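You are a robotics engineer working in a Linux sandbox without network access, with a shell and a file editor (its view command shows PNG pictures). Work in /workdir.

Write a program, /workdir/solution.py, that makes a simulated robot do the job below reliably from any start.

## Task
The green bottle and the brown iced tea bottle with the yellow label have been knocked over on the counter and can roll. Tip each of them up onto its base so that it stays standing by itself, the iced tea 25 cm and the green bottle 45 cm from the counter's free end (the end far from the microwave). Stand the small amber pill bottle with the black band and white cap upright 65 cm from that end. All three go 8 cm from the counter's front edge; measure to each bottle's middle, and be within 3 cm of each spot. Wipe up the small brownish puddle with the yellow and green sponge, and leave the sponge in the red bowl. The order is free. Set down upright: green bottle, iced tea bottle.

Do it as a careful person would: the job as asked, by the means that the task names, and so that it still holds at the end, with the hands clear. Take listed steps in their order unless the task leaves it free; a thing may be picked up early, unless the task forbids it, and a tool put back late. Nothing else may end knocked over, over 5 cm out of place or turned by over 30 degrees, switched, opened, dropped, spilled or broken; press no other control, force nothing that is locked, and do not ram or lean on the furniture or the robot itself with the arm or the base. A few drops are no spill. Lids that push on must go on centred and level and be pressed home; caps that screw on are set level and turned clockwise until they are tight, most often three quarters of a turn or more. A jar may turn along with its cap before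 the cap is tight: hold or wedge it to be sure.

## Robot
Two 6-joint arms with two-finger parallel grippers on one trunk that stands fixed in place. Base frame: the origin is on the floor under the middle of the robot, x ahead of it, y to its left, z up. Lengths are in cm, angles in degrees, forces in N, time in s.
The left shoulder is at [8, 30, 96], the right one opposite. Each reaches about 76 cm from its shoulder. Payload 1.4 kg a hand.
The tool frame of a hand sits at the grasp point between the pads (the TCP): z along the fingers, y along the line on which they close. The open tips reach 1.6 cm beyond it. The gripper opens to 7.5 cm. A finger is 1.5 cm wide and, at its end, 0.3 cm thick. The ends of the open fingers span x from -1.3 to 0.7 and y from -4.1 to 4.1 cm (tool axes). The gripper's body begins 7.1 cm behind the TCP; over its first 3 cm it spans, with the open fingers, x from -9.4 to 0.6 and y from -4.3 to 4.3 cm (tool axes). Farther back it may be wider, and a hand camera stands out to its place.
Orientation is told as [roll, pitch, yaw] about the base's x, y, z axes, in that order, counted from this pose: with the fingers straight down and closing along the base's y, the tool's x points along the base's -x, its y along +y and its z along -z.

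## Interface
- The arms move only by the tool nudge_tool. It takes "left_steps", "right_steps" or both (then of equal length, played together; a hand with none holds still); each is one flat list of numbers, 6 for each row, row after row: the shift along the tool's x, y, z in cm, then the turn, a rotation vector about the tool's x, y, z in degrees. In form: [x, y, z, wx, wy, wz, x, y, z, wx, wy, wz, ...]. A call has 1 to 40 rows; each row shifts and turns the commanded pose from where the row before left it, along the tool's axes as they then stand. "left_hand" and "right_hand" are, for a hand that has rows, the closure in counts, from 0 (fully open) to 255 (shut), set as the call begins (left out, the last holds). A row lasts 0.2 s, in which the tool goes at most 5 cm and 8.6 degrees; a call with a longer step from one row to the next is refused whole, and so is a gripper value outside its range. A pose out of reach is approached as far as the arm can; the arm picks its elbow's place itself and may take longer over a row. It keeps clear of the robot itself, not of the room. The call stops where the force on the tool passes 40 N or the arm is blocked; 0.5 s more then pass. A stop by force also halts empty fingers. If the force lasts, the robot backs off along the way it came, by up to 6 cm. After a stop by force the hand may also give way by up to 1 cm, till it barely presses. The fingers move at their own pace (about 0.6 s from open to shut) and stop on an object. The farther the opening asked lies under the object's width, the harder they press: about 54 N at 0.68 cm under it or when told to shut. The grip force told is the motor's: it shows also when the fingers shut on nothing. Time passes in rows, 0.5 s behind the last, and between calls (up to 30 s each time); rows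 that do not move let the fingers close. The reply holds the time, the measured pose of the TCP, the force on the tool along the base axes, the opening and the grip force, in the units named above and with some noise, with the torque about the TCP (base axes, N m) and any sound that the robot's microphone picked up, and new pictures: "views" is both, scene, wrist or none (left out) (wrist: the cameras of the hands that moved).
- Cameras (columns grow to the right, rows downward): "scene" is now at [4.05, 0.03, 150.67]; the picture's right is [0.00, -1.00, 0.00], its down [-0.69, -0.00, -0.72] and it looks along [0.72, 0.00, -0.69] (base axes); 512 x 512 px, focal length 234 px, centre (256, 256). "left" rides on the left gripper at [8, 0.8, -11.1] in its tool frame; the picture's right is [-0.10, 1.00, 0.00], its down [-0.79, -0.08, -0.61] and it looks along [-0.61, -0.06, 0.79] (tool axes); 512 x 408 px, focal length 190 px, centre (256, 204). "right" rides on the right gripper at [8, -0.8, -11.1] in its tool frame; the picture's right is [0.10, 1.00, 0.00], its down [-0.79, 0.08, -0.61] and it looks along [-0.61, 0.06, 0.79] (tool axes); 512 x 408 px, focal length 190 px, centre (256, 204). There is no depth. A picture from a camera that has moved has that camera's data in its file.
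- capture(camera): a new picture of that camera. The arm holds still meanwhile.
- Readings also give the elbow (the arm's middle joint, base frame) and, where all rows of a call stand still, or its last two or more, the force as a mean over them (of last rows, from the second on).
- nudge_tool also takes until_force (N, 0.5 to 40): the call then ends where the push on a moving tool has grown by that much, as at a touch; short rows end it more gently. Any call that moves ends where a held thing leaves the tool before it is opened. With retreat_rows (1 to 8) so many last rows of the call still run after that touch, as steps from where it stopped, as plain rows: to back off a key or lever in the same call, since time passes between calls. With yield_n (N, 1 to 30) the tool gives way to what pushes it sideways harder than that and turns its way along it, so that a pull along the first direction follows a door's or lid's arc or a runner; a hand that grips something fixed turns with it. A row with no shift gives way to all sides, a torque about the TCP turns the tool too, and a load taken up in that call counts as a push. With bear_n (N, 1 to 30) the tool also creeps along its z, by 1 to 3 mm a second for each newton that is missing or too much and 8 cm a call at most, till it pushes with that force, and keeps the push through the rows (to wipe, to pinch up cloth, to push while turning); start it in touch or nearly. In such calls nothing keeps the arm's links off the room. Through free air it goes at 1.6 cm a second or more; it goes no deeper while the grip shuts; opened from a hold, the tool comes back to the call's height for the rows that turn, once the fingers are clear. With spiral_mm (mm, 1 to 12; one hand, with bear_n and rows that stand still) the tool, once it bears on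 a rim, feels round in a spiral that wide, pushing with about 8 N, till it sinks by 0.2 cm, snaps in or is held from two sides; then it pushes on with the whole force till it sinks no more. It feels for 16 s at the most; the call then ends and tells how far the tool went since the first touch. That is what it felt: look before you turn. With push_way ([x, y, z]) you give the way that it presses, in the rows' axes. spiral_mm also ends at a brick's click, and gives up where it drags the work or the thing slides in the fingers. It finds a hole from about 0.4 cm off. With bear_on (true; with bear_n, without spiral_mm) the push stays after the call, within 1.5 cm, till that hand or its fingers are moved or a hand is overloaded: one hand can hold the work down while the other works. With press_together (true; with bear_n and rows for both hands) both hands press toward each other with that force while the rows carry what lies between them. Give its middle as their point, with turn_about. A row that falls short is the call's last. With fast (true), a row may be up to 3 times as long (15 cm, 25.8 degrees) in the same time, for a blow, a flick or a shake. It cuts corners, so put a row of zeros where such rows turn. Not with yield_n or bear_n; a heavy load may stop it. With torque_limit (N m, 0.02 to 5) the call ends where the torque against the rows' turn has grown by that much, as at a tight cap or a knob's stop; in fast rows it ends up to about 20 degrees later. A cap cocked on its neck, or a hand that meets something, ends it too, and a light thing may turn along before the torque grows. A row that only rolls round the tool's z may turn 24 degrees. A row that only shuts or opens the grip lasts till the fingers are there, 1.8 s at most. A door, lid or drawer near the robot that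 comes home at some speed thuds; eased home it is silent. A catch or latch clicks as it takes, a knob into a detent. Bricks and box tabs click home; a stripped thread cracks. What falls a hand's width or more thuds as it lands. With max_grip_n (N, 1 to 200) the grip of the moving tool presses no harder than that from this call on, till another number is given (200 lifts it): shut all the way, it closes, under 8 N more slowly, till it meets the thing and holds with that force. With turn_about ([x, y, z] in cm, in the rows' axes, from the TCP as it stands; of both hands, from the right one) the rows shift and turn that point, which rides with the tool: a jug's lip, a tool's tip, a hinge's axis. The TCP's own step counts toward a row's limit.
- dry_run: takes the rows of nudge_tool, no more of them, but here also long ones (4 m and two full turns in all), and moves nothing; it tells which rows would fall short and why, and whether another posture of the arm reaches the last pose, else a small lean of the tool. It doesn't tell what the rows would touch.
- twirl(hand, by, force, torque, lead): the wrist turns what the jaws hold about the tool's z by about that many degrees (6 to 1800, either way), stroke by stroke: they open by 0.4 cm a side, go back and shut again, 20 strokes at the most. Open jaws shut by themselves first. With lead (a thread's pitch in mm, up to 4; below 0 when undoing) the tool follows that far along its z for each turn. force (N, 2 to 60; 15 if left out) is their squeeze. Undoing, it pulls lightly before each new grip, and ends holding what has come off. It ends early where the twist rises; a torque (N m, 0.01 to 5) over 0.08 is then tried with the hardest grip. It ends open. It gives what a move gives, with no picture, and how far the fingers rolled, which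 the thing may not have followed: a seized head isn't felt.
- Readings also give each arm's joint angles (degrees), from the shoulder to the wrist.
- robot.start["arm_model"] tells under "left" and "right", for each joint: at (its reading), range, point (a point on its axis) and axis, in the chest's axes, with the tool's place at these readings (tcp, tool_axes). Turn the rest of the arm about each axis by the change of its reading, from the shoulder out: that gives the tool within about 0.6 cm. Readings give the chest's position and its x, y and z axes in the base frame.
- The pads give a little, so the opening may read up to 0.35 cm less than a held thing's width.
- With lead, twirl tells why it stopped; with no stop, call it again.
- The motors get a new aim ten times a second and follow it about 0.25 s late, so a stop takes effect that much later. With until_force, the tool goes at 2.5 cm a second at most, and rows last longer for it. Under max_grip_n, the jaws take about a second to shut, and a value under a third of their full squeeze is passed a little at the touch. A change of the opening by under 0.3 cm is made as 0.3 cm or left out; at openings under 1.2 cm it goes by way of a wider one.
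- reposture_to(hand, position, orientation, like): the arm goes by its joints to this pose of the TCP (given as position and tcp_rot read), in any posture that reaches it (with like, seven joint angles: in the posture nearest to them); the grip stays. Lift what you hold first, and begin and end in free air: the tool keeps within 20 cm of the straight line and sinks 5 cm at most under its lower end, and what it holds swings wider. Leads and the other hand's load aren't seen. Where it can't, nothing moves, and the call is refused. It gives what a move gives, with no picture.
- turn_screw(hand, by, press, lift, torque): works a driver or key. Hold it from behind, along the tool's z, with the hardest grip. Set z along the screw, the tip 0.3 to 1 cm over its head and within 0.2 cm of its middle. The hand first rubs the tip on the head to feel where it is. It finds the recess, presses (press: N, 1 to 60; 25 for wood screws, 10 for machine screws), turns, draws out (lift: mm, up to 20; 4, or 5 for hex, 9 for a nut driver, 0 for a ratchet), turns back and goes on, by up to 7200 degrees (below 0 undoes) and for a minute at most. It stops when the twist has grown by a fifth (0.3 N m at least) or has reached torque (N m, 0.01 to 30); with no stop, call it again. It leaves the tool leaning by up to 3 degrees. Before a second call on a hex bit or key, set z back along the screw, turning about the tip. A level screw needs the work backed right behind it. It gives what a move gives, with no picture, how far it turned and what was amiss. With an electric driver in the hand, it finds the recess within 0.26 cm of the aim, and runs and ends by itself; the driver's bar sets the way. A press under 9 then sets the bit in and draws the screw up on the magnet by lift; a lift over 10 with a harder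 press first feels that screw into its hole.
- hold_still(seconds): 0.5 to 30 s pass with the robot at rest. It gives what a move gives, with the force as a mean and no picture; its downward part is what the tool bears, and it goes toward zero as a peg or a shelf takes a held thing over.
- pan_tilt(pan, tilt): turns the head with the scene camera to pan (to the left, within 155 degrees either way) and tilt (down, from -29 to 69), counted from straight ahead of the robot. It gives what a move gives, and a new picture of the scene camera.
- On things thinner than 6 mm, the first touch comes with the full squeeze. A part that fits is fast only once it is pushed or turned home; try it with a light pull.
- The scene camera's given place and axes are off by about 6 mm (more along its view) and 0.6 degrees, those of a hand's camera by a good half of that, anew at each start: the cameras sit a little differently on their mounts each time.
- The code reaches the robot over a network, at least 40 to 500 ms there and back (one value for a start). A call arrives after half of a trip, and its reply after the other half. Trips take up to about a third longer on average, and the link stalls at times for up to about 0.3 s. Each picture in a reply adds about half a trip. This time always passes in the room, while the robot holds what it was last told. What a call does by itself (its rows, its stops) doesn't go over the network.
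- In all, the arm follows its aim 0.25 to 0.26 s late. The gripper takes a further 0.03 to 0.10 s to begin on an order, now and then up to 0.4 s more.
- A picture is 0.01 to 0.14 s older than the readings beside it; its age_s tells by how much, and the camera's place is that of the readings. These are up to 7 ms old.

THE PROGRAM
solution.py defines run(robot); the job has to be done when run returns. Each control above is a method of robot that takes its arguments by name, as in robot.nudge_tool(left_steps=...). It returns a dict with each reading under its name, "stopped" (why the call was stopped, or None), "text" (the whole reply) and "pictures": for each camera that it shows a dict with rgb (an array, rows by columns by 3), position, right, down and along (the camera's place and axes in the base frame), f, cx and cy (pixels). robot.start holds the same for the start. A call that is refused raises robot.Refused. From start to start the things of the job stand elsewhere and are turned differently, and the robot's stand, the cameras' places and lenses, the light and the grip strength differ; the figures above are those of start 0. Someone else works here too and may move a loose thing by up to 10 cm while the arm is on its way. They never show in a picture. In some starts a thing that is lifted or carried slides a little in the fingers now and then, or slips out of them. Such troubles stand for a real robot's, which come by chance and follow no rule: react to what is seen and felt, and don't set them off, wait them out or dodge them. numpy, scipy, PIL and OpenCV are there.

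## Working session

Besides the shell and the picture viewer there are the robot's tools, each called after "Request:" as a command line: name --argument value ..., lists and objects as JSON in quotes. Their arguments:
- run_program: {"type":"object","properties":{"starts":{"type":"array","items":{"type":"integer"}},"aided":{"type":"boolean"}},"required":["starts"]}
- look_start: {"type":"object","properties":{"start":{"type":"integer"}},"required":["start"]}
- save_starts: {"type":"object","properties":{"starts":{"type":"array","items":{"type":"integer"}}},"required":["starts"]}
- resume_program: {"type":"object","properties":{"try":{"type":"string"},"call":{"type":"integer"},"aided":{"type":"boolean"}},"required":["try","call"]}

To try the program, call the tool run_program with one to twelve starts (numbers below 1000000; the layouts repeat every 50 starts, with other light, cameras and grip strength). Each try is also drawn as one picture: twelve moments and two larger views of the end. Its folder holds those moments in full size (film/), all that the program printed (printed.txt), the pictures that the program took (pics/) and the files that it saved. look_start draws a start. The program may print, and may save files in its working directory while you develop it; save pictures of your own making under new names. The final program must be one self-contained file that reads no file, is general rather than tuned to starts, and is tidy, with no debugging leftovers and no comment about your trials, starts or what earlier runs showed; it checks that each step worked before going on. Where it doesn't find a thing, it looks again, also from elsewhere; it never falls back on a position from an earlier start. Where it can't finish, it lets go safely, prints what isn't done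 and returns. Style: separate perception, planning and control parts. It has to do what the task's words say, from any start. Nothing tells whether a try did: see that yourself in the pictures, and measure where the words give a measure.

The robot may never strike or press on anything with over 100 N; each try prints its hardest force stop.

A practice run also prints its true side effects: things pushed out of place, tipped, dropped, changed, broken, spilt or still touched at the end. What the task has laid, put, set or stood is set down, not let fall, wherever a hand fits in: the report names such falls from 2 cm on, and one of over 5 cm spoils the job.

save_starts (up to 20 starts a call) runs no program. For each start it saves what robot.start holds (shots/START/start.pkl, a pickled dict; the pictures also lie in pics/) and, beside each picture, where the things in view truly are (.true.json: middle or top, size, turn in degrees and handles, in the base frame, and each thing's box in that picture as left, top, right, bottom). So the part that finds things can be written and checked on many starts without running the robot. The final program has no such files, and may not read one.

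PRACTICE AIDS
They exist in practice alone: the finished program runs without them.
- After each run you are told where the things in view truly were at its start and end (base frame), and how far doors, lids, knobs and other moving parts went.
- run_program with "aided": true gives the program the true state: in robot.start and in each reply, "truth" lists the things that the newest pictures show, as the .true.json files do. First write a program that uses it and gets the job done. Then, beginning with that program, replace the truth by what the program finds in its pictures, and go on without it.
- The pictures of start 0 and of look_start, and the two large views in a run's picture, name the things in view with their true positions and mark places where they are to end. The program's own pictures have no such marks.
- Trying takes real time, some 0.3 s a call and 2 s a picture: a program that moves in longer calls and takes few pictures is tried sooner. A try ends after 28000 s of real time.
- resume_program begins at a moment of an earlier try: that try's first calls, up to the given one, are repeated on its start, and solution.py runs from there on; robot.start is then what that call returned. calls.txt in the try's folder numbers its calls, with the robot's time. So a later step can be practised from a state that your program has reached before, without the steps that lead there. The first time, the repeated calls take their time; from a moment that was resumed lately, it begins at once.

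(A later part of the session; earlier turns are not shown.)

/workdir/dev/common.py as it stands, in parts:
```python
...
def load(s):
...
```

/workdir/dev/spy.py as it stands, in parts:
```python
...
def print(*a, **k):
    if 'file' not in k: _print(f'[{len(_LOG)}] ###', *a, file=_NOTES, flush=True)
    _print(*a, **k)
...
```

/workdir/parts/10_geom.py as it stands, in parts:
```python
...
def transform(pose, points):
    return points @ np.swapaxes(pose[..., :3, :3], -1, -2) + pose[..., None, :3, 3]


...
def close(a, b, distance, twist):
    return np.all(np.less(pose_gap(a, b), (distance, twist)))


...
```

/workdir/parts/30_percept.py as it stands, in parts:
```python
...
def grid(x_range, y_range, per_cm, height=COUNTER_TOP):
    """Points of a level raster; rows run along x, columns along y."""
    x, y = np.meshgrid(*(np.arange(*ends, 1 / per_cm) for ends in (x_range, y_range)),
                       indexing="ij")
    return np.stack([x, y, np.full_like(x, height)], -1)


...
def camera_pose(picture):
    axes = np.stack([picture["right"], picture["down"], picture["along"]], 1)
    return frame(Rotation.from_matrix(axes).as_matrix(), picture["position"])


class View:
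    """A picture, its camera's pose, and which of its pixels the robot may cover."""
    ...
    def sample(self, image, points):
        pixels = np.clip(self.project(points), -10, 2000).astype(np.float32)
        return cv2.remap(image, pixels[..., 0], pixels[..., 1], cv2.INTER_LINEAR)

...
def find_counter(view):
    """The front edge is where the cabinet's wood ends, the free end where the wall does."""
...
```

Request:
run_program --starts '[503,507,512,516,520,524,529,534,538,541,546,549]'

```text
start 503: the program ran to its end; ended at 486 s after 172 calls; force stops 0; side effects: none; picture: runs/022_start503/film.png
truly, at the start (base frame, cm): pill bottle middle [57.5, 35.0, 98.6], turned 0.0 degrees; counter top top [68.5, 27.0, 92.5], turned 0.0 degrees; green bottle middle [54.7, 6.6, 95.2], turned -88.0 degrees; iced tea bottle middle [44.2, -12.1, 95.8], turned -87.0 degrees; sponge middle [38.3, 58.4, 94.1]; red bowl middle [78.8, 40.6, 95.5], turned 156.0 degrees; pill bottle cap middle [57.5, 35.0, 104.4], turned 0.0 degrees; green bottle cap middle [47.6, 6.6, 95.2], turned -88.0 degrees; lid middle [34.5, -12.6, 95.8], turned -87.0 degrees; second counter drawer middle [55.3, 53.0, 77.3], slid to 0.0 (shut 0.0, open 40.0)
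truly, at the end (base frame, cm): pill bottle middle [40.9, 25.4, 98.6], turned -6.0 degrees; counter top top [68.5, 27.0, 92.5], turned 0.0 degrees; green bottle middle [41.0, 5.0, 99.9], turned -170.0 degrees; iced tea bottle middle [41.8, -15.2, 102.6], turned -133.0 degrees; sponge middle [77.6, 40.2, 96.8]; red bowl middle [78.8, 40.6, 95.5], turned 156.0 degrees
truly, parts that move: second counter drawer slides from 0 (shut) to 400 (open) mm: 0 at the start, 0 to 0 on the way, 0 at the end; top counter drawer slides from 0 (shut) to 400 (open) mm: 0 at the start, 0 to 0 on the way, 0 at the end; middle counter drawer slides from 0 (shut) to 400 (open) mm: 0 at the start, 0 to 0 on the way, 0 at the end
The job is done.

start 507: the program ran to its end; ended at 510 s after 146 calls; force stops 0; side effects: none; picture: runs/022_start507/film.png
truly, at the start (base frame, cm): pill bottle middle [57.5, 20.0, 98.6], turned 0.0 degrees; counter top top [68.5, 12.0, 92.5], turned 0.0 degrees; green bottle middle [54.7, -8.4, 95.2], turned -88.0 degrees; iced tea bottle middle [44.2, -27.1, 95.8], turned -87.0 degrees; sponge middle [42.1, 29.7, 94.1]; red bowl middle [71.2, 11.3, 95.5], turned -15.0 degrees; lid middle [34.5, -27.6, 95.8], turned -87.0 degrees; pill bottle cap middle [57.5, 20.0, 104.4], turned 0.0 degrees; second counter drawer middle [55.3, 38.0, 77.3], slid to 0.0 (shut 0.0, open 40.0); green bottle cap middle [47.6, -8.4, 95.2], turned -88.0 degrees
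truly, at the end (base frame, cm): pill bottle middle [41.3, 11.2, 98.6], turned 0.0 degrees; counter top top [68.5, 12.0, 92.5], turned 0.0 degrees; green bottle middle [41.8, -9.1, 99.9], turned 138.0 degrees; iced tea bottle middle [42.0, -30.5, 102.6], turned -161.0 degrees; sponge middle [71.1, 11.2, 96.4]; red bowl middle [71.1, 11.2, 95.5], turned -13.0 degrees; lid middle [42.0, -30.5, 112.4], turned -161.0 degrees
truly, parts that move: second counter drawer slides from 0 (shut) to 400 (open) mm: 0 at the start, 0 to 0 on the way, 0 at the end; top counter drawer slides from 0 (shut) to 400 (open) mm: 0 at the start, 0 to 0 on the way, 0 at the end; middle counter drawer slides from 0 (shut) to 400 (open) mm: 0 at the start, 0 to 0 on the way, 0 at the end
The job is done.

start 512: the program ran to its end; ended at 501 s after 174 calls; force stops 0; side effects: none; picture: runs/022_start512/film.png
truly, at the start (base frame, cm): pill bottle middle [57.5, 25.0, 98.6], turned 0.0 degrees; counter top top [68.5, 17.0, 92.5], turned 0.0 degrees; green bottle middle [54.7, -3.4, 95.2], turned -88.0 degrees; iced tea bottle middle [44.2, -22.1, 95.8], turned -87.0 degrees; sponge middle [44.4, 44.0, 94.1]; red bowl middle [71.6, 12.5, 95.5], turned 3.0 degrees; lid middle [34.5, -22.6, 95.8], turned -87.0 degrees; pill bottle cap middle [57.5, 25.0, 104.4], turned 0.0 degrees; second counter drawer middle [55.3, 43.0, 77.3], slid to 0.0 (shut 0.0, open 40.0); green bottle cap middle [47.6, -3.4, 95.2], turned -88.0 degrees
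truly, at the end (base frame, cm): pill bottle middle [41.4, 15.1, 98.6], turned 4.0 degrees; counter top top [68.5, 17.0, 92.5], turned 0.0 degrees; green bottle middle [41.6, -4.3, 99.9], turned 149.0 degrees; iced tea bottle middle [41.7, -24.4, 102.6], turned 129.0 degrees; sponge middle [71.5, 12.5, 96.3]; red bowl middle [71.5, 12.5, 95.5], turned 4.0 degrees
truly, parts that move: second counter drawer slides from 0 (shut) to 400 (open) mm: 0 at the start, 0 to 0 on the way, 0 at the end; top counter drawer slides from 0 (shut) to 400 (open) mm: 0 at the start, 0 to 0 on the way, 0 at the end
The job is done.

start 516: the program ran to its end; ended at 478 s after 148 calls; force stops 0; side effects: none; picture: runs/022_start516/film.png
truly, at the start (base frame, cm): pill bottle middle [52.5, 30.0, 98.6], turned 0.0 degrees; counter top top [63.5, 22.0, 92.5], turned 0.0 degrees; green bottle middle [49.7, 1.6, 95.2], turned -88.0 degrees; iced tea bottle middle [39.2, -17.1, 95.8], turned -87.0 degrees; sponge middle [36.5, 52.0, 94.1]; red bowl middle [76.6, 35.1, 95.5], turned -121.0 degrees; pill bottle cap middle [52.5, 30.0, 104.4], turned 0.0 degrees; lid middle [29.5, -17.6, 95.8], turned -87.0 degrees; green bottle cap middle [42.6, 1.6, 95.2], turned -88.0 degrees; second counter drawer middle [50.3, 48.0, 77.3], slid to 0.0 (shut 0.0, open 40.0)
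truly, at the end (base frame, cm): pill bottle middle [36.2, 18.8, 98.6], turned -142.0 degrees; counter top top [63.5, 22.0, 92.5], turned 0.0 degrees; green bottle middle [36.3, -0.8, 99.9], turned 64.0 degrees; iced tea bottle middle [36.3, -21.3, 102.6], turned -146.0 degrees; sponge middle [76.6, 35.0, 96.3]; red bowl middle [76.6, 35.0, 95.5], turned -120.0 degrees
truly, parts that move: second counter drawer slides from 0 (shut) to 400 (open) mm: 0 at the start, 0 to 0 on the way, 0 at the end; top counter drawer slides from 0 (shut) to 400 (open) mm: 0 at the start, 0 to 0 on the way, 0 at the end; middle counter drawer slides from 0 (shut) to 400 (open) mm: 0 at the start, 0 to 0 on the way, 0 at the end
The job is done.

start 520: the program ran to its end; ended at 446 s after 161 calls; force stops 0; side effects: none; picture: runs/022_start520/film.png
truly, at the start (base frame, cm): pill bottle middle [57.5, 25.0, 98.6], turned 0.0 degrees; counter top top [68.5, 17.0, 92.5], turned 0.0 degrees; green bottle middle [54.7, -3.4, 95.2], turned -88.0 degrees; iced tea bottle middle [44.2, -22.1, 95.8], turned -87.0 degrees; sponge middle [37.3, 51.0, 94.1]; red bowl middle [74.0, 19.0, 95.5], turned 8.0 degrees; lid middle [34.5, -22.6, 95.8], turned -87.0 degrees; pill bottle cap middle [57.5, 25.0, 104.4], turned 0.0 degrees; second counter drawer middle [55.3, 43.0, 77.3], slid to 0.0 (shut 0.0, open 40.0); green bottle cap middle [47.6, -3.4, 95.2], turned -88.0 degrees
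truly, at the end (base frame, cm): pill bottle middle [41.0, 14.4, 98.6], turned 5.0 degrees; counter top top [68.5, 17.0, 92.5], turned 0.0 degrees; green bottle middle [41.5, -4.8, 99.9], turned 150.0 degrees; iced tea bottle middle [41.5, -25.7, 102.6], turned -147.0 degrees; sponge middle [74.4, 18.9, 96.5]; red bowl middle [74.1, 19.0, 95.5], turned 8.0 degrees
truly, parts that move: second counter drawer slides from 0 (shut) to 400 (open) mm: 0 at the start, 0 to 0 on the way, 0 at the end; top counter drawer slides from 0 (shut) to 400 (open) mm: 0 at the start, 0 to 0 on the way, 0 at the end; middle counter drawer slides from 0 (shut) to 400 (open) mm: 0 at the start, 0 to 0 on the way, 0 at the end
The job is done.

start 524: the program ran to its end; ended at 465 s after 160 calls; force stops 0; side effects: none; picture: runs/022_start524/film.png
truly, at the start (base frame, cm): pill bottle middle [57.5, 15.0, 98.6], turned 0.0 degrees; counter top top [68.5, 7.0, 92.5], turned 0.0 degrees; green bottle middle [54.7, -13.4, 95.2], turned -88.0 degrees; iced tea bottle middle [44.2, -32.1, 95.8], turned -87.0 degrees; sponge middle [42.5, 28.7, 94.1]; red bowl middle [74.6, 18.6, 95.5], turned -74.0 degrees; lid middle [34.5, -32.6, 95.8], turned -87.0 degrees; pill bottle cap middle [57.5, 15.0, 104.4], turned 0.0 degrees; second counter drawer middle [55.3, 33.0, 77.3], slid to 0.0 (shut 0.0, open 40.0); green bottle cap middle [47.6, -13.4, 95.2], turned -88.0 degrees
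truly, at the end (base frame, cm): pill bottle middle [40.9, 4.0, 98.6], turned -4.0 degrees; counter top top [68.5, 7.0, 92.5], turned 0.0 degrees; green bottle middle [41.3, -15.7, 99.9], turned 139.0 degrees; iced tea bottle middle [41.3, -36.6, 102.6], turned -166.0 degrees; sponge middle [74.9, 18.5, 96.5]; red bowl middle [74.6, 18.6, 95.5], turned -74.0 degrees; lid middle [41.3, -36.6, 112.4], turned -166.0 degrees
truly, parts that move: second counter drawer slides from 0 (shut) to 400 (open) mm: 0 at the start, 0 to 0 on the way, 0 at the end; top counter drawer slides from 0 (shut) to 400 (open) mm: 0 at the start, 0 to 0 on the way, 0 at the end; middle counter drawer slides from 0 (shut) to 400 (open) mm: 0 at the start, 0 to 0 on the way, 0 at the end
The job is done.

start 529: the program ran to its end; ended at 439 s after 162 calls; force stops 0; side effects: none; picture: runs/022_start529/film.png
truly, at the start (base frame, cm): pill bottle middle [57.5, 35.0, 98.6], turned 0.0 degrees; counter top top [68.5, 27.0, 92.5], turned 0.0 degrees; green bottle middle [54.7, 6.6, 95.2], turned -88.0 degrees; iced tea bottle middle [44.2, -12.1, 95.8], turned -87.0 degrees; sponge middle [37.2, 48.8, 94.1]; red bowl middle [71.9, 28.4, 95.5], turned 64.0 degrees; pill bottle cap middle [57.5, 35.0, 104.4], turned 0.0 degrees; green bottle cap middle [47.6, 6.6, 95.2], turned -88.0 degrees; lid middle [34.5, -12.6, 95.8], turned -87.0 degrees; second counter drawer middle [55.3, 53.0, 77.3], slid to 0.0 (shut 0.0, open 40.0)
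truly, at the end (base frame, cm): pill bottle middle [41.6, 25.9, 98.6], turned -2.0 degrees; counter top top [68.5, 27.0, 92.5], turned 0.0 degrees; green bottle middle [41.3, 5.0, 99.9], turned 77.0 degrees; iced tea bottle middle [41.8, -15.2, 102.6], turned -135.0 degrees; sponge middle [72.0, 28.4, 96.3]; red bowl middle [71.9, 28.4, 95.5], turned 65.0 degrees
truly, parts that move: second counter drawer slides from 0 (shut) to 400 (open) mm: 0 at the start, 0 to 0 on the way, 0 at the end; top counter drawer slides from 0 (shut) to 400 (open) mm: 0 at the start, 0 to 0 on the way, 0 at the end; middle counter drawer slides from 0 (shut) to 400 (open) mm: 0 at the start, 0 to 0 on the way, 0 at the end
The job is done.

start 534: the program ran to its end; ended at 496 s after 160 calls; force stops 0; side effects: none; picture: runs/022_start534/film.png
truly, at the start (base frame, cm): pill bottle middle [57.5, 15.0, 98.6], turned 0.0 degrees; counter top top [68.5, 7.0, 92.5], turned 0.0 degrees; green bottle middle [54.7, -13.4, 95.2], turned -88.0 degrees; iced tea bottle middle [44.2, -32.1, 95.8], turned -87.0 degrees; sponge middle [44.8, 20.5, 94.1]; red bowl middle [75.8, 9.1, 95.5], turned -111.0 degrees; lid middle [34.5, -32.6, 95.8], turned -87.0 degrees; pill bottle cap middle [57.5, 15.0, 104.4], turned 0.0 degrees; second counter drawer middle [55.3, 33.0, 77.3], slid to 0.0 (shut 0.0, open 40.0); green bottle cap middle [47.6, -13.4, 95.2], turned -88.0 degrees; top counter drawer middle [55.3, -27.0, 77.3], slid to 0.0 (shut 0.0, open 40.0)
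truly, at the end (base frame, cm): pill bottle middle [41.4, 4.2, 98.6], turned -24.0 degrees; counter top top [68.5, 7.0, 92.5], turned 0.0 degrees; green bottle middle [41.5, -15.4, 99.9], turned 135.0 degrees; iced tea bottle middle [41.6, -35.8, 102.6], turned -162.0 degrees; sponge middle [75.6, 9.1, 96.4]; red bowl middle [75.8, 9.1, 95.5], turned -111.0 degrees; lid middle [41.6, -35.8, 112.4], turned -162.0 degrees
truly, parts that move: second counter drawer slides from 0 (shut) to 400 (open) mm: 0 at the start, 0 to 0 on the way, 0 at the end; top counter drawer slides from 0 (shut) to 400 (open) mm: 0 at the start, 0 to 0 on the way, 0 at the end; middle counter drawer slides from 0 (shut) to 400 (open) mm: 0 at the start, 0 to 0 on the way, 0 at the end
The job is done.

start 538: the program ran to its end; ended at 513 s after 156 calls; force stops 0; side effects: none; picture: runs/022_start538/film.png
truly, at the start (base frame, cm): pill bottle middle [57.5, 25.0, 98.6], turned 0.0 degrees; counter top top [68.5, 17.0, 92.5], turned 0.0 degrees; green bottle middle [54.7, -3.4, 95.2], turned -88.0 degrees; iced tea bottle middle [44.2, -22.1, 95.8], turned -87.0 degrees; sponge middle [37.7, 40.6, 94.1]; red bowl middle [79.0, 25.7, 95.5], turned -62.0 degrees; lid middle [34.5, -22.6, 95.8], turned -87.0 degrees; pill bottle cap middle [57.5, 25.0, 104.4], turned 0.0 degrees; second counter drawer middle [55.3, 43.0, 77.3], slid to 0.0 (shut 0.0, open 40.0); green bottle cap middle [47.6, -3.4, 95.2], turned -88.0 degrees
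truly, at the end (base frame, cm): pill bottle middle [40.7, 13.9, 98.6], turned 5.0 degrees; counter top top [68.5, 17.0, 92.5], turned 0.0 degrees; green bottle middle [41.2, -5.2, 99.9], turned 149.0 degrees; iced tea bottle middle [41.3, -25.1, 102.6], turned 132.0 degrees; sponge middle [79.0, 25.6, 96.3]; red bowl middle [79.0, 25.7, 95.5], turned -62.0 degrees
truly, parts that move: second counter drawer slides from 0 (shut) to 400 (open) mm: 0 at the start, 0 to 0 on the way, 0 at the end; top counter drawer slides from 0 (shut) to 400 (open) mm: 0 at the start, 0 to 0 on the way, 0 at the end; middle counter drawer slides from 0 (shut) to 400 (open) mm: 0 at the start, 0 to 0 on the way, 0 at the end
The job is done.

start 541: the program ran to its end; ended at 467 s after 154 calls; force stops 0; side effects: none; picture: runs/022_start541/film.png
truly, at the start (base frame, cm): pill bottle middle [57.5, 5.0, 98.6], turned 0.0 degrees; counter top top [68.5, -3.0, 92.5], turned 0.0 degrees; green bottle middle [54.7, -23.4, 95.2], turned -88.0 degrees; iced tea bottle middle [44.2, -42.1, 95.8], turned -87.0 degrees; sponge middle [39.8, 26.4, 94.1]; red bowl middle [76.9, -7.0, 95.5], turned -165.0 degrees; lid middle [34.5, -42.6, 95.8], turned -87.0 degrees; green bottle cap middle [47.6, -23.4, 95.2], turned -88.0 degrees; second counter drawer middle [55.3, 23.0, 77.3], slid to 0.0 (shut 0.0, open 40.0); pill bottle cap middle [57.5, 5.0, 104.4], turned 0.0 degrees; top counter drawer middle [55.3, -37.0, 77.3], slid to 0.0 (shut 0.0, open 40.0)
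truly, at the end (base frame, cm): pill bottle middle [40.8, -5.3, 98.6], turned 0.0 degrees; counter top top [68.5, -3.0, 92.5], turned 0.0 degrees; green bottle middle [41.1, -25.4, 99.9], turned 125.0 degrees; iced tea bottle middle [40.9, -46.2, 102.6], turned -179.0 degrees; sponge middle [76.9, -7.0, 96.3]; red bowl middle [76.9, -7.0, 95.5], turned -165.0 degrees; lid middle [40.9, -46.2, 112.4], turned -179.0 degrees
truly, parts that move: second counter drawer slides from 0 (shut) to 400 (open) mm: 0 at the start, 0 to 0 on the way, 0 at the end; top counter drawer slides from 0 (shut) to 400 (open) mm: 0 at the start, 0 to 0 on the way, 0 at the end; soup can ring pull turns from 0 (shut) to 90 (open) degrees: -0 at the start, -0 to -0 on the way, -0 at the end; middle counter drawer slides from 0 (shut) to 400 (open) mm: 0 at the start, 0 to 0 on the way, 0 at the end
The job is done.

start 546: the program ran to its end; ended at 458 s after 148 calls; force stops 0; side effects: none; picture: runs/022_start546/film.png
truly, at the start (base frame, cm): pill bottle middle [57.5, 15.0, 98.6], turned 0.0 degrees; counter top top [68.5, 7.0, 92.5], turned 0.0 degrees; green bottle middle [54.7, -13.4, 95.2], turned -88.0 degrees; iced tea bottle middle [44.2, -32.1, 95.8], turned -87.0 degrees; sponge middle [40.2, 17.1, 94.1]; red bowl middle [73.3, 10.1, 95.5], turned 76.0 degrees; lid middle [34.5, -32.6, 95.8], turned -87.0 degrees; pill bottle cap middle [57.5, 15.0, 104.4], turned 0.0 degrees; second counter drawer middle [55.3, 33.0, 77.3], slid to 0.0 (shut 0.0, open 40.0); green bottle cap middle [47.6, -13.4, 95.2], turned -88.0 degrees
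truly, at the end (base frame, cm): pill bottle middle [41.1, 5.1, 98.6], turned -31.0 degrees; counter top top [68.5, 7.0, 92.5], turned 0.0 degrees; green bottle middle [41.5, -14.7, 99.9], turned 140.0 degrees; iced tea bottle middle [41.1, -35.7, 102.6], turned -174.0 degrees; sponge middle [73.3, 10.1, 96.2]; red bowl middle [73.3, 10.1, 95.5], turned 76.0 degrees; lid middle [41.1, -35.7, 112.4], turned -174.0 degrees
truly, parts that move: second counter drawer slides from 0 (shut) to 400 (open) mm: 0 at the start, 0 to 0 on the way, 0 at the end; top counter drawer slides from 0 (shut) to 400 (open) mm: 0 at the start, 0 to 0 on the way, 0 at the end; middle counter drawer slides from 0 (shut) to 400 (open) mm: 0 at the start, 0 to 0 on the way, 0 at the end
The job is done.

start 549: the program ran to its end; ended at 606 s after 205 calls; force stops 0; side effects: none; picture: runs/022_start549/film.png
truly, at the start (base frame, cm): pill bottle middle [57.5, 5.0, 98.6], turned 0.0 degrees; counter top top [68.5, -3.0, 92.5], turned 0.0 degrees; green bottle middle [54.7, -23.4, 95.2], turned -88.0 degrees; iced tea bottle middle [44.2, -42.1, 95.8], turned -87.0 degrees; sponge middle [41.3, 10.8, 94.1]; red bowl middle [78.4, -6.6, 95.5], turned -19.0 degrees; lid middle [34.5, -42.6, 95.8], turned -87.0 degrees; green bottle cap middle [47.6, -23.4, 95.2], turned -88.0 degrees; second counter drawer middle [55.3, 23.0, 77.3], slid to 0.0 (shut 0.0, open 40.0); pill bottle cap middle [57.5, 5.0, 104.4], turned 0.0 degrees; top counter drawer middle [55.3, -37.0, 77.3], slid to 0.0 (shut 0.0, open 40.0)
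truly, at the end (base frame, cm): pill bottle middle [40.9, -5.3, 98.6], turned -17.0 degrees; counter top top [68.5, -3.0, 92.5], turned 0.0 degrees; green bottle middle [41.1, -25.5, 99.9], turned 126.0 degrees; iced tea bottle middle [40.7, -46.0, 102.6], turned -174.0 degrees; sponge middle [78.6, -6.6, 96.4]; red bowl middle [78.4, -6.6, 95.5], turned -19.0 degrees; lid middle [40.7, -46.0, 112.4], turned -174.0 degrees; soup can lid middle [50.0, 70.4, 102.7], turned -10.0 degrees
truly, parts that move: second counter drawer slides from 0 (shut) to 400 (open) mm: 0 at the start, 0 to 0 on the way, 0 at the end; top counter drawer slides from 0 (shut) to 400 (open) mm: 0 at the start, 0 to 0 on the way, 0 at the end; soup can ring pull turns from 0 (shut) to 90 (open) degrees: -0 at the start, -0 to -0 on the way, -0 at the end; middle counter drawer slides from 0 (shut) to 400 (open) mm: 0 at the start, 0 to 0 on the way, 0 at the end
Starting over with the iced tea bottle: the iced tea bottle has slid in the fingers
Starting over with the sponge: the sponge cannot get to its place in this grip
The job is done.
```

```bash
cd /workdir; cp solution.py old/solution_022.py; python3 - <<'E'
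import numpy as np
R={503:((68.5,27),(40.9,25.4),(41,5),(41.8,-15.2)),507:((68.5,12),(41.3,11.2),(41.8,-9.1),(42,-30.5)),512:((68.5,17),(41.4,15.1),(41.6,-4.3),(41.7,-24.4)),516:((63.5,22),(36.2,18.8),(36.3,-.8),(36.3,-21.3)),520:((68.5,17),(41,14.4),(41.5,-4.8),(41.5,-25.7)),524:((68.5,7),(40.9,4),(41.3,-15.7),(41.3,-36.6)),529:((68.5,27),(41.6,25.9),(41.3,5),(41.8,-15.2)),534:((68.5,7),(41.4,4.2),(41.5,-15.4),(41.6,-35.8)),538:((68.5,17),(40.7,13.9),(41.2,-5.2),(41.3,-25.1)),541:((68.5,-3),(40.8,-5.3),(41.1,-25.4),(40.9,-46.2)),546:((68.5,7),(41.1,5.1),(41.5,-14.7),(41.1,-35.7)),549:((68.5,-3),(40.9,-5.3),(41.1,-25.5),(40.7,-46))}
E=np.array([[np.subtract(p,np.add(v[0],(-27.5,o))) for p,o in zip(v[1:],(-2,-22,-42))] for v in R.values()])
print(np.linalg.norm(E,axis=2).round(1).T); print(E.mean(0).round(2),E.std(0).round(2))
E
ls runs/022_start549 runs/022_start549/film; ls runs/022_start549/pics | tail -4
```

```text
[[0.4 1.2 0.4 1.2 0.6 1.  1.1 0.9 1.1 0.4 0.1 0.3]
 [0.  1.2 0.9 0.9 0.5 0.8 0.3 0.6 0.3 0.4 0.6 0.5]
 [0.8 1.1 0.9 1.3 0.9 1.6 0.8 1.  0.3 1.2 0.7 1. ]]
[[ 0.1  -0.22]
 [ 0.35 -0.07]
 [ 0.42 -0.64]] [[0.27 0.75]
 [0.23 0.51]
 [0.37 0.58]]
runs/022_start549:
calls.txt
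film
film.png
pics
printed.txt
solution.py

runs/022_start549/film:
00_0s.png
01_39s.png
02_86s.png
03_126s.png
04_178s.png
05_233s.png
06_345s.png
07_414s.png
08_463s.png
09_503s.png
10_568s.png
11_606s.png
219_scene.json
219_scene.png
231_scene.json
231_scene.png
```

View /workdir/runs/022_start549/film.png

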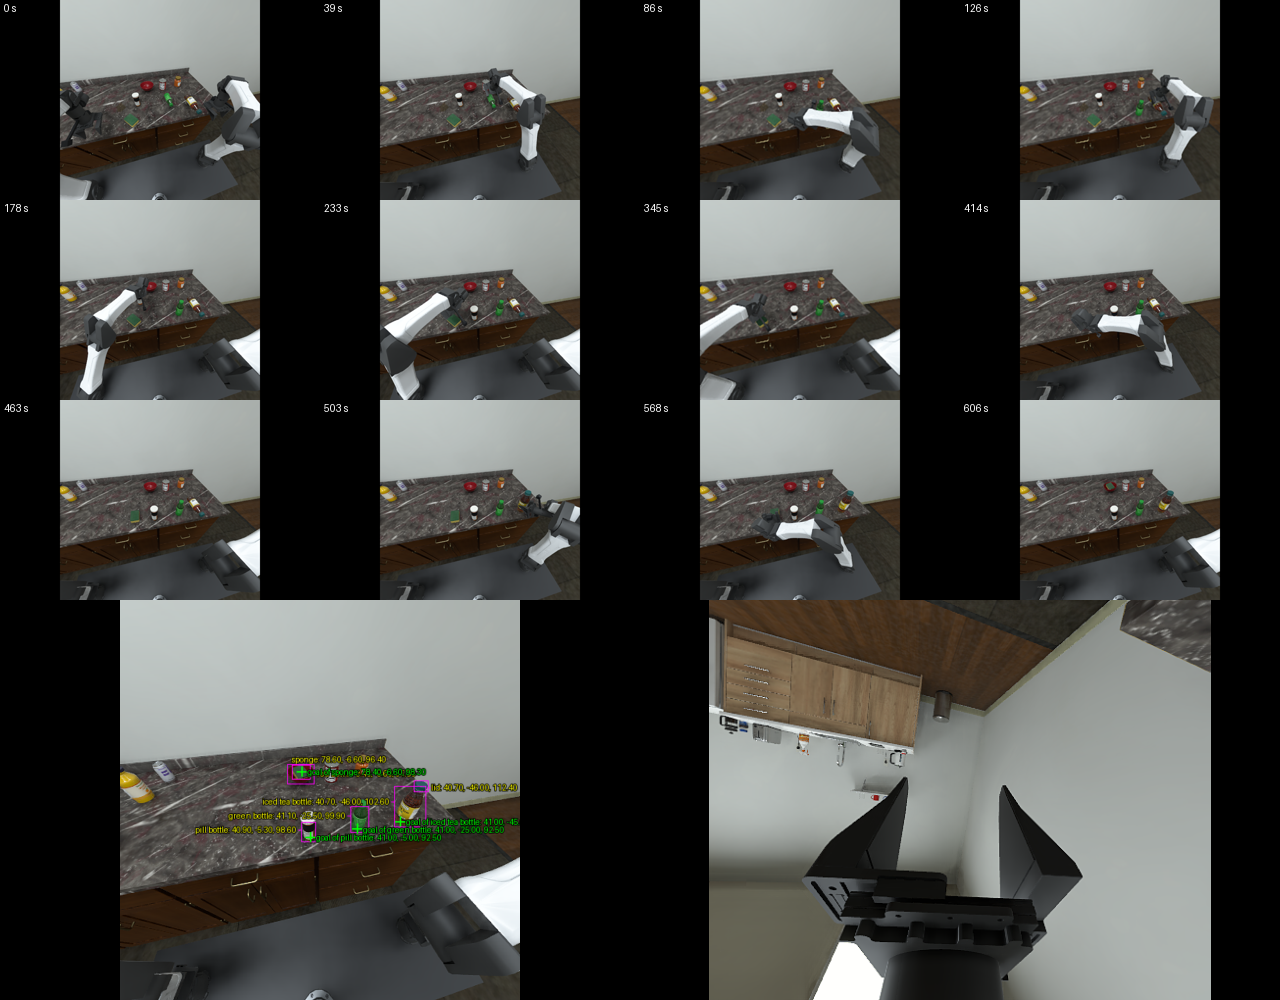

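```bash
cd /workdir; export OMP_NUM_THREADS=1; cat > dev/pud_check.py <<'E'
import sys,glob,json,re,cv2,numpy as np
sys.path.insert(0,'/workdir'); import solution as M
tiles=[]
for d in sys.argv[1:]:
    fs=sorted(glob.glob(d+'/pics/*_scene.png')); row=[]
    def view(f):
        p=json.load(open(f[:-3]+'json')); p=p.get('camera',p); p['rgb']=cv2.imread(f)[...,::-1]
        return M.View(p,M.camera_pose(p),[])
    last=view(fs[-1]); c=M.find_counter(last)
    first=next(v for v in map(view,fs) if M.close(v.pose,last.pose,1,1))
    pts=M.transform(c.pose,M.grid((10,42),(74,106),6,0.).reshape(-1,3)).reshape(192,192,3)[::-1,::-1]
    for v in (first,last):
        im=v.sample(v.rgb/M.COUNTER_COLOUR,pts); g=im.mean(2,keepdims=True); im=g+2.5*cv2.GaussianBlur(im-g,(0,0),2)
        row.append(np.uint8(np.clip(im*110,0,255))[...,::-1])
    im=np.ascontiguousarray(np.pad(np.hstack(row),((0,4),(0,8),(0,0)))); cv2.putText(im,d[-3:],(2,12),0,.5,(255,255,0),1); tiles.append(im)
cv2.imwrite('/workdir/view/m.png',np.vstack([np.hstack(tiles[i:i+3]) for i in range(0,len(tiles),3)]))
E
python3 dev/pud_check.py runs/022*
```

```text
(no output)
```

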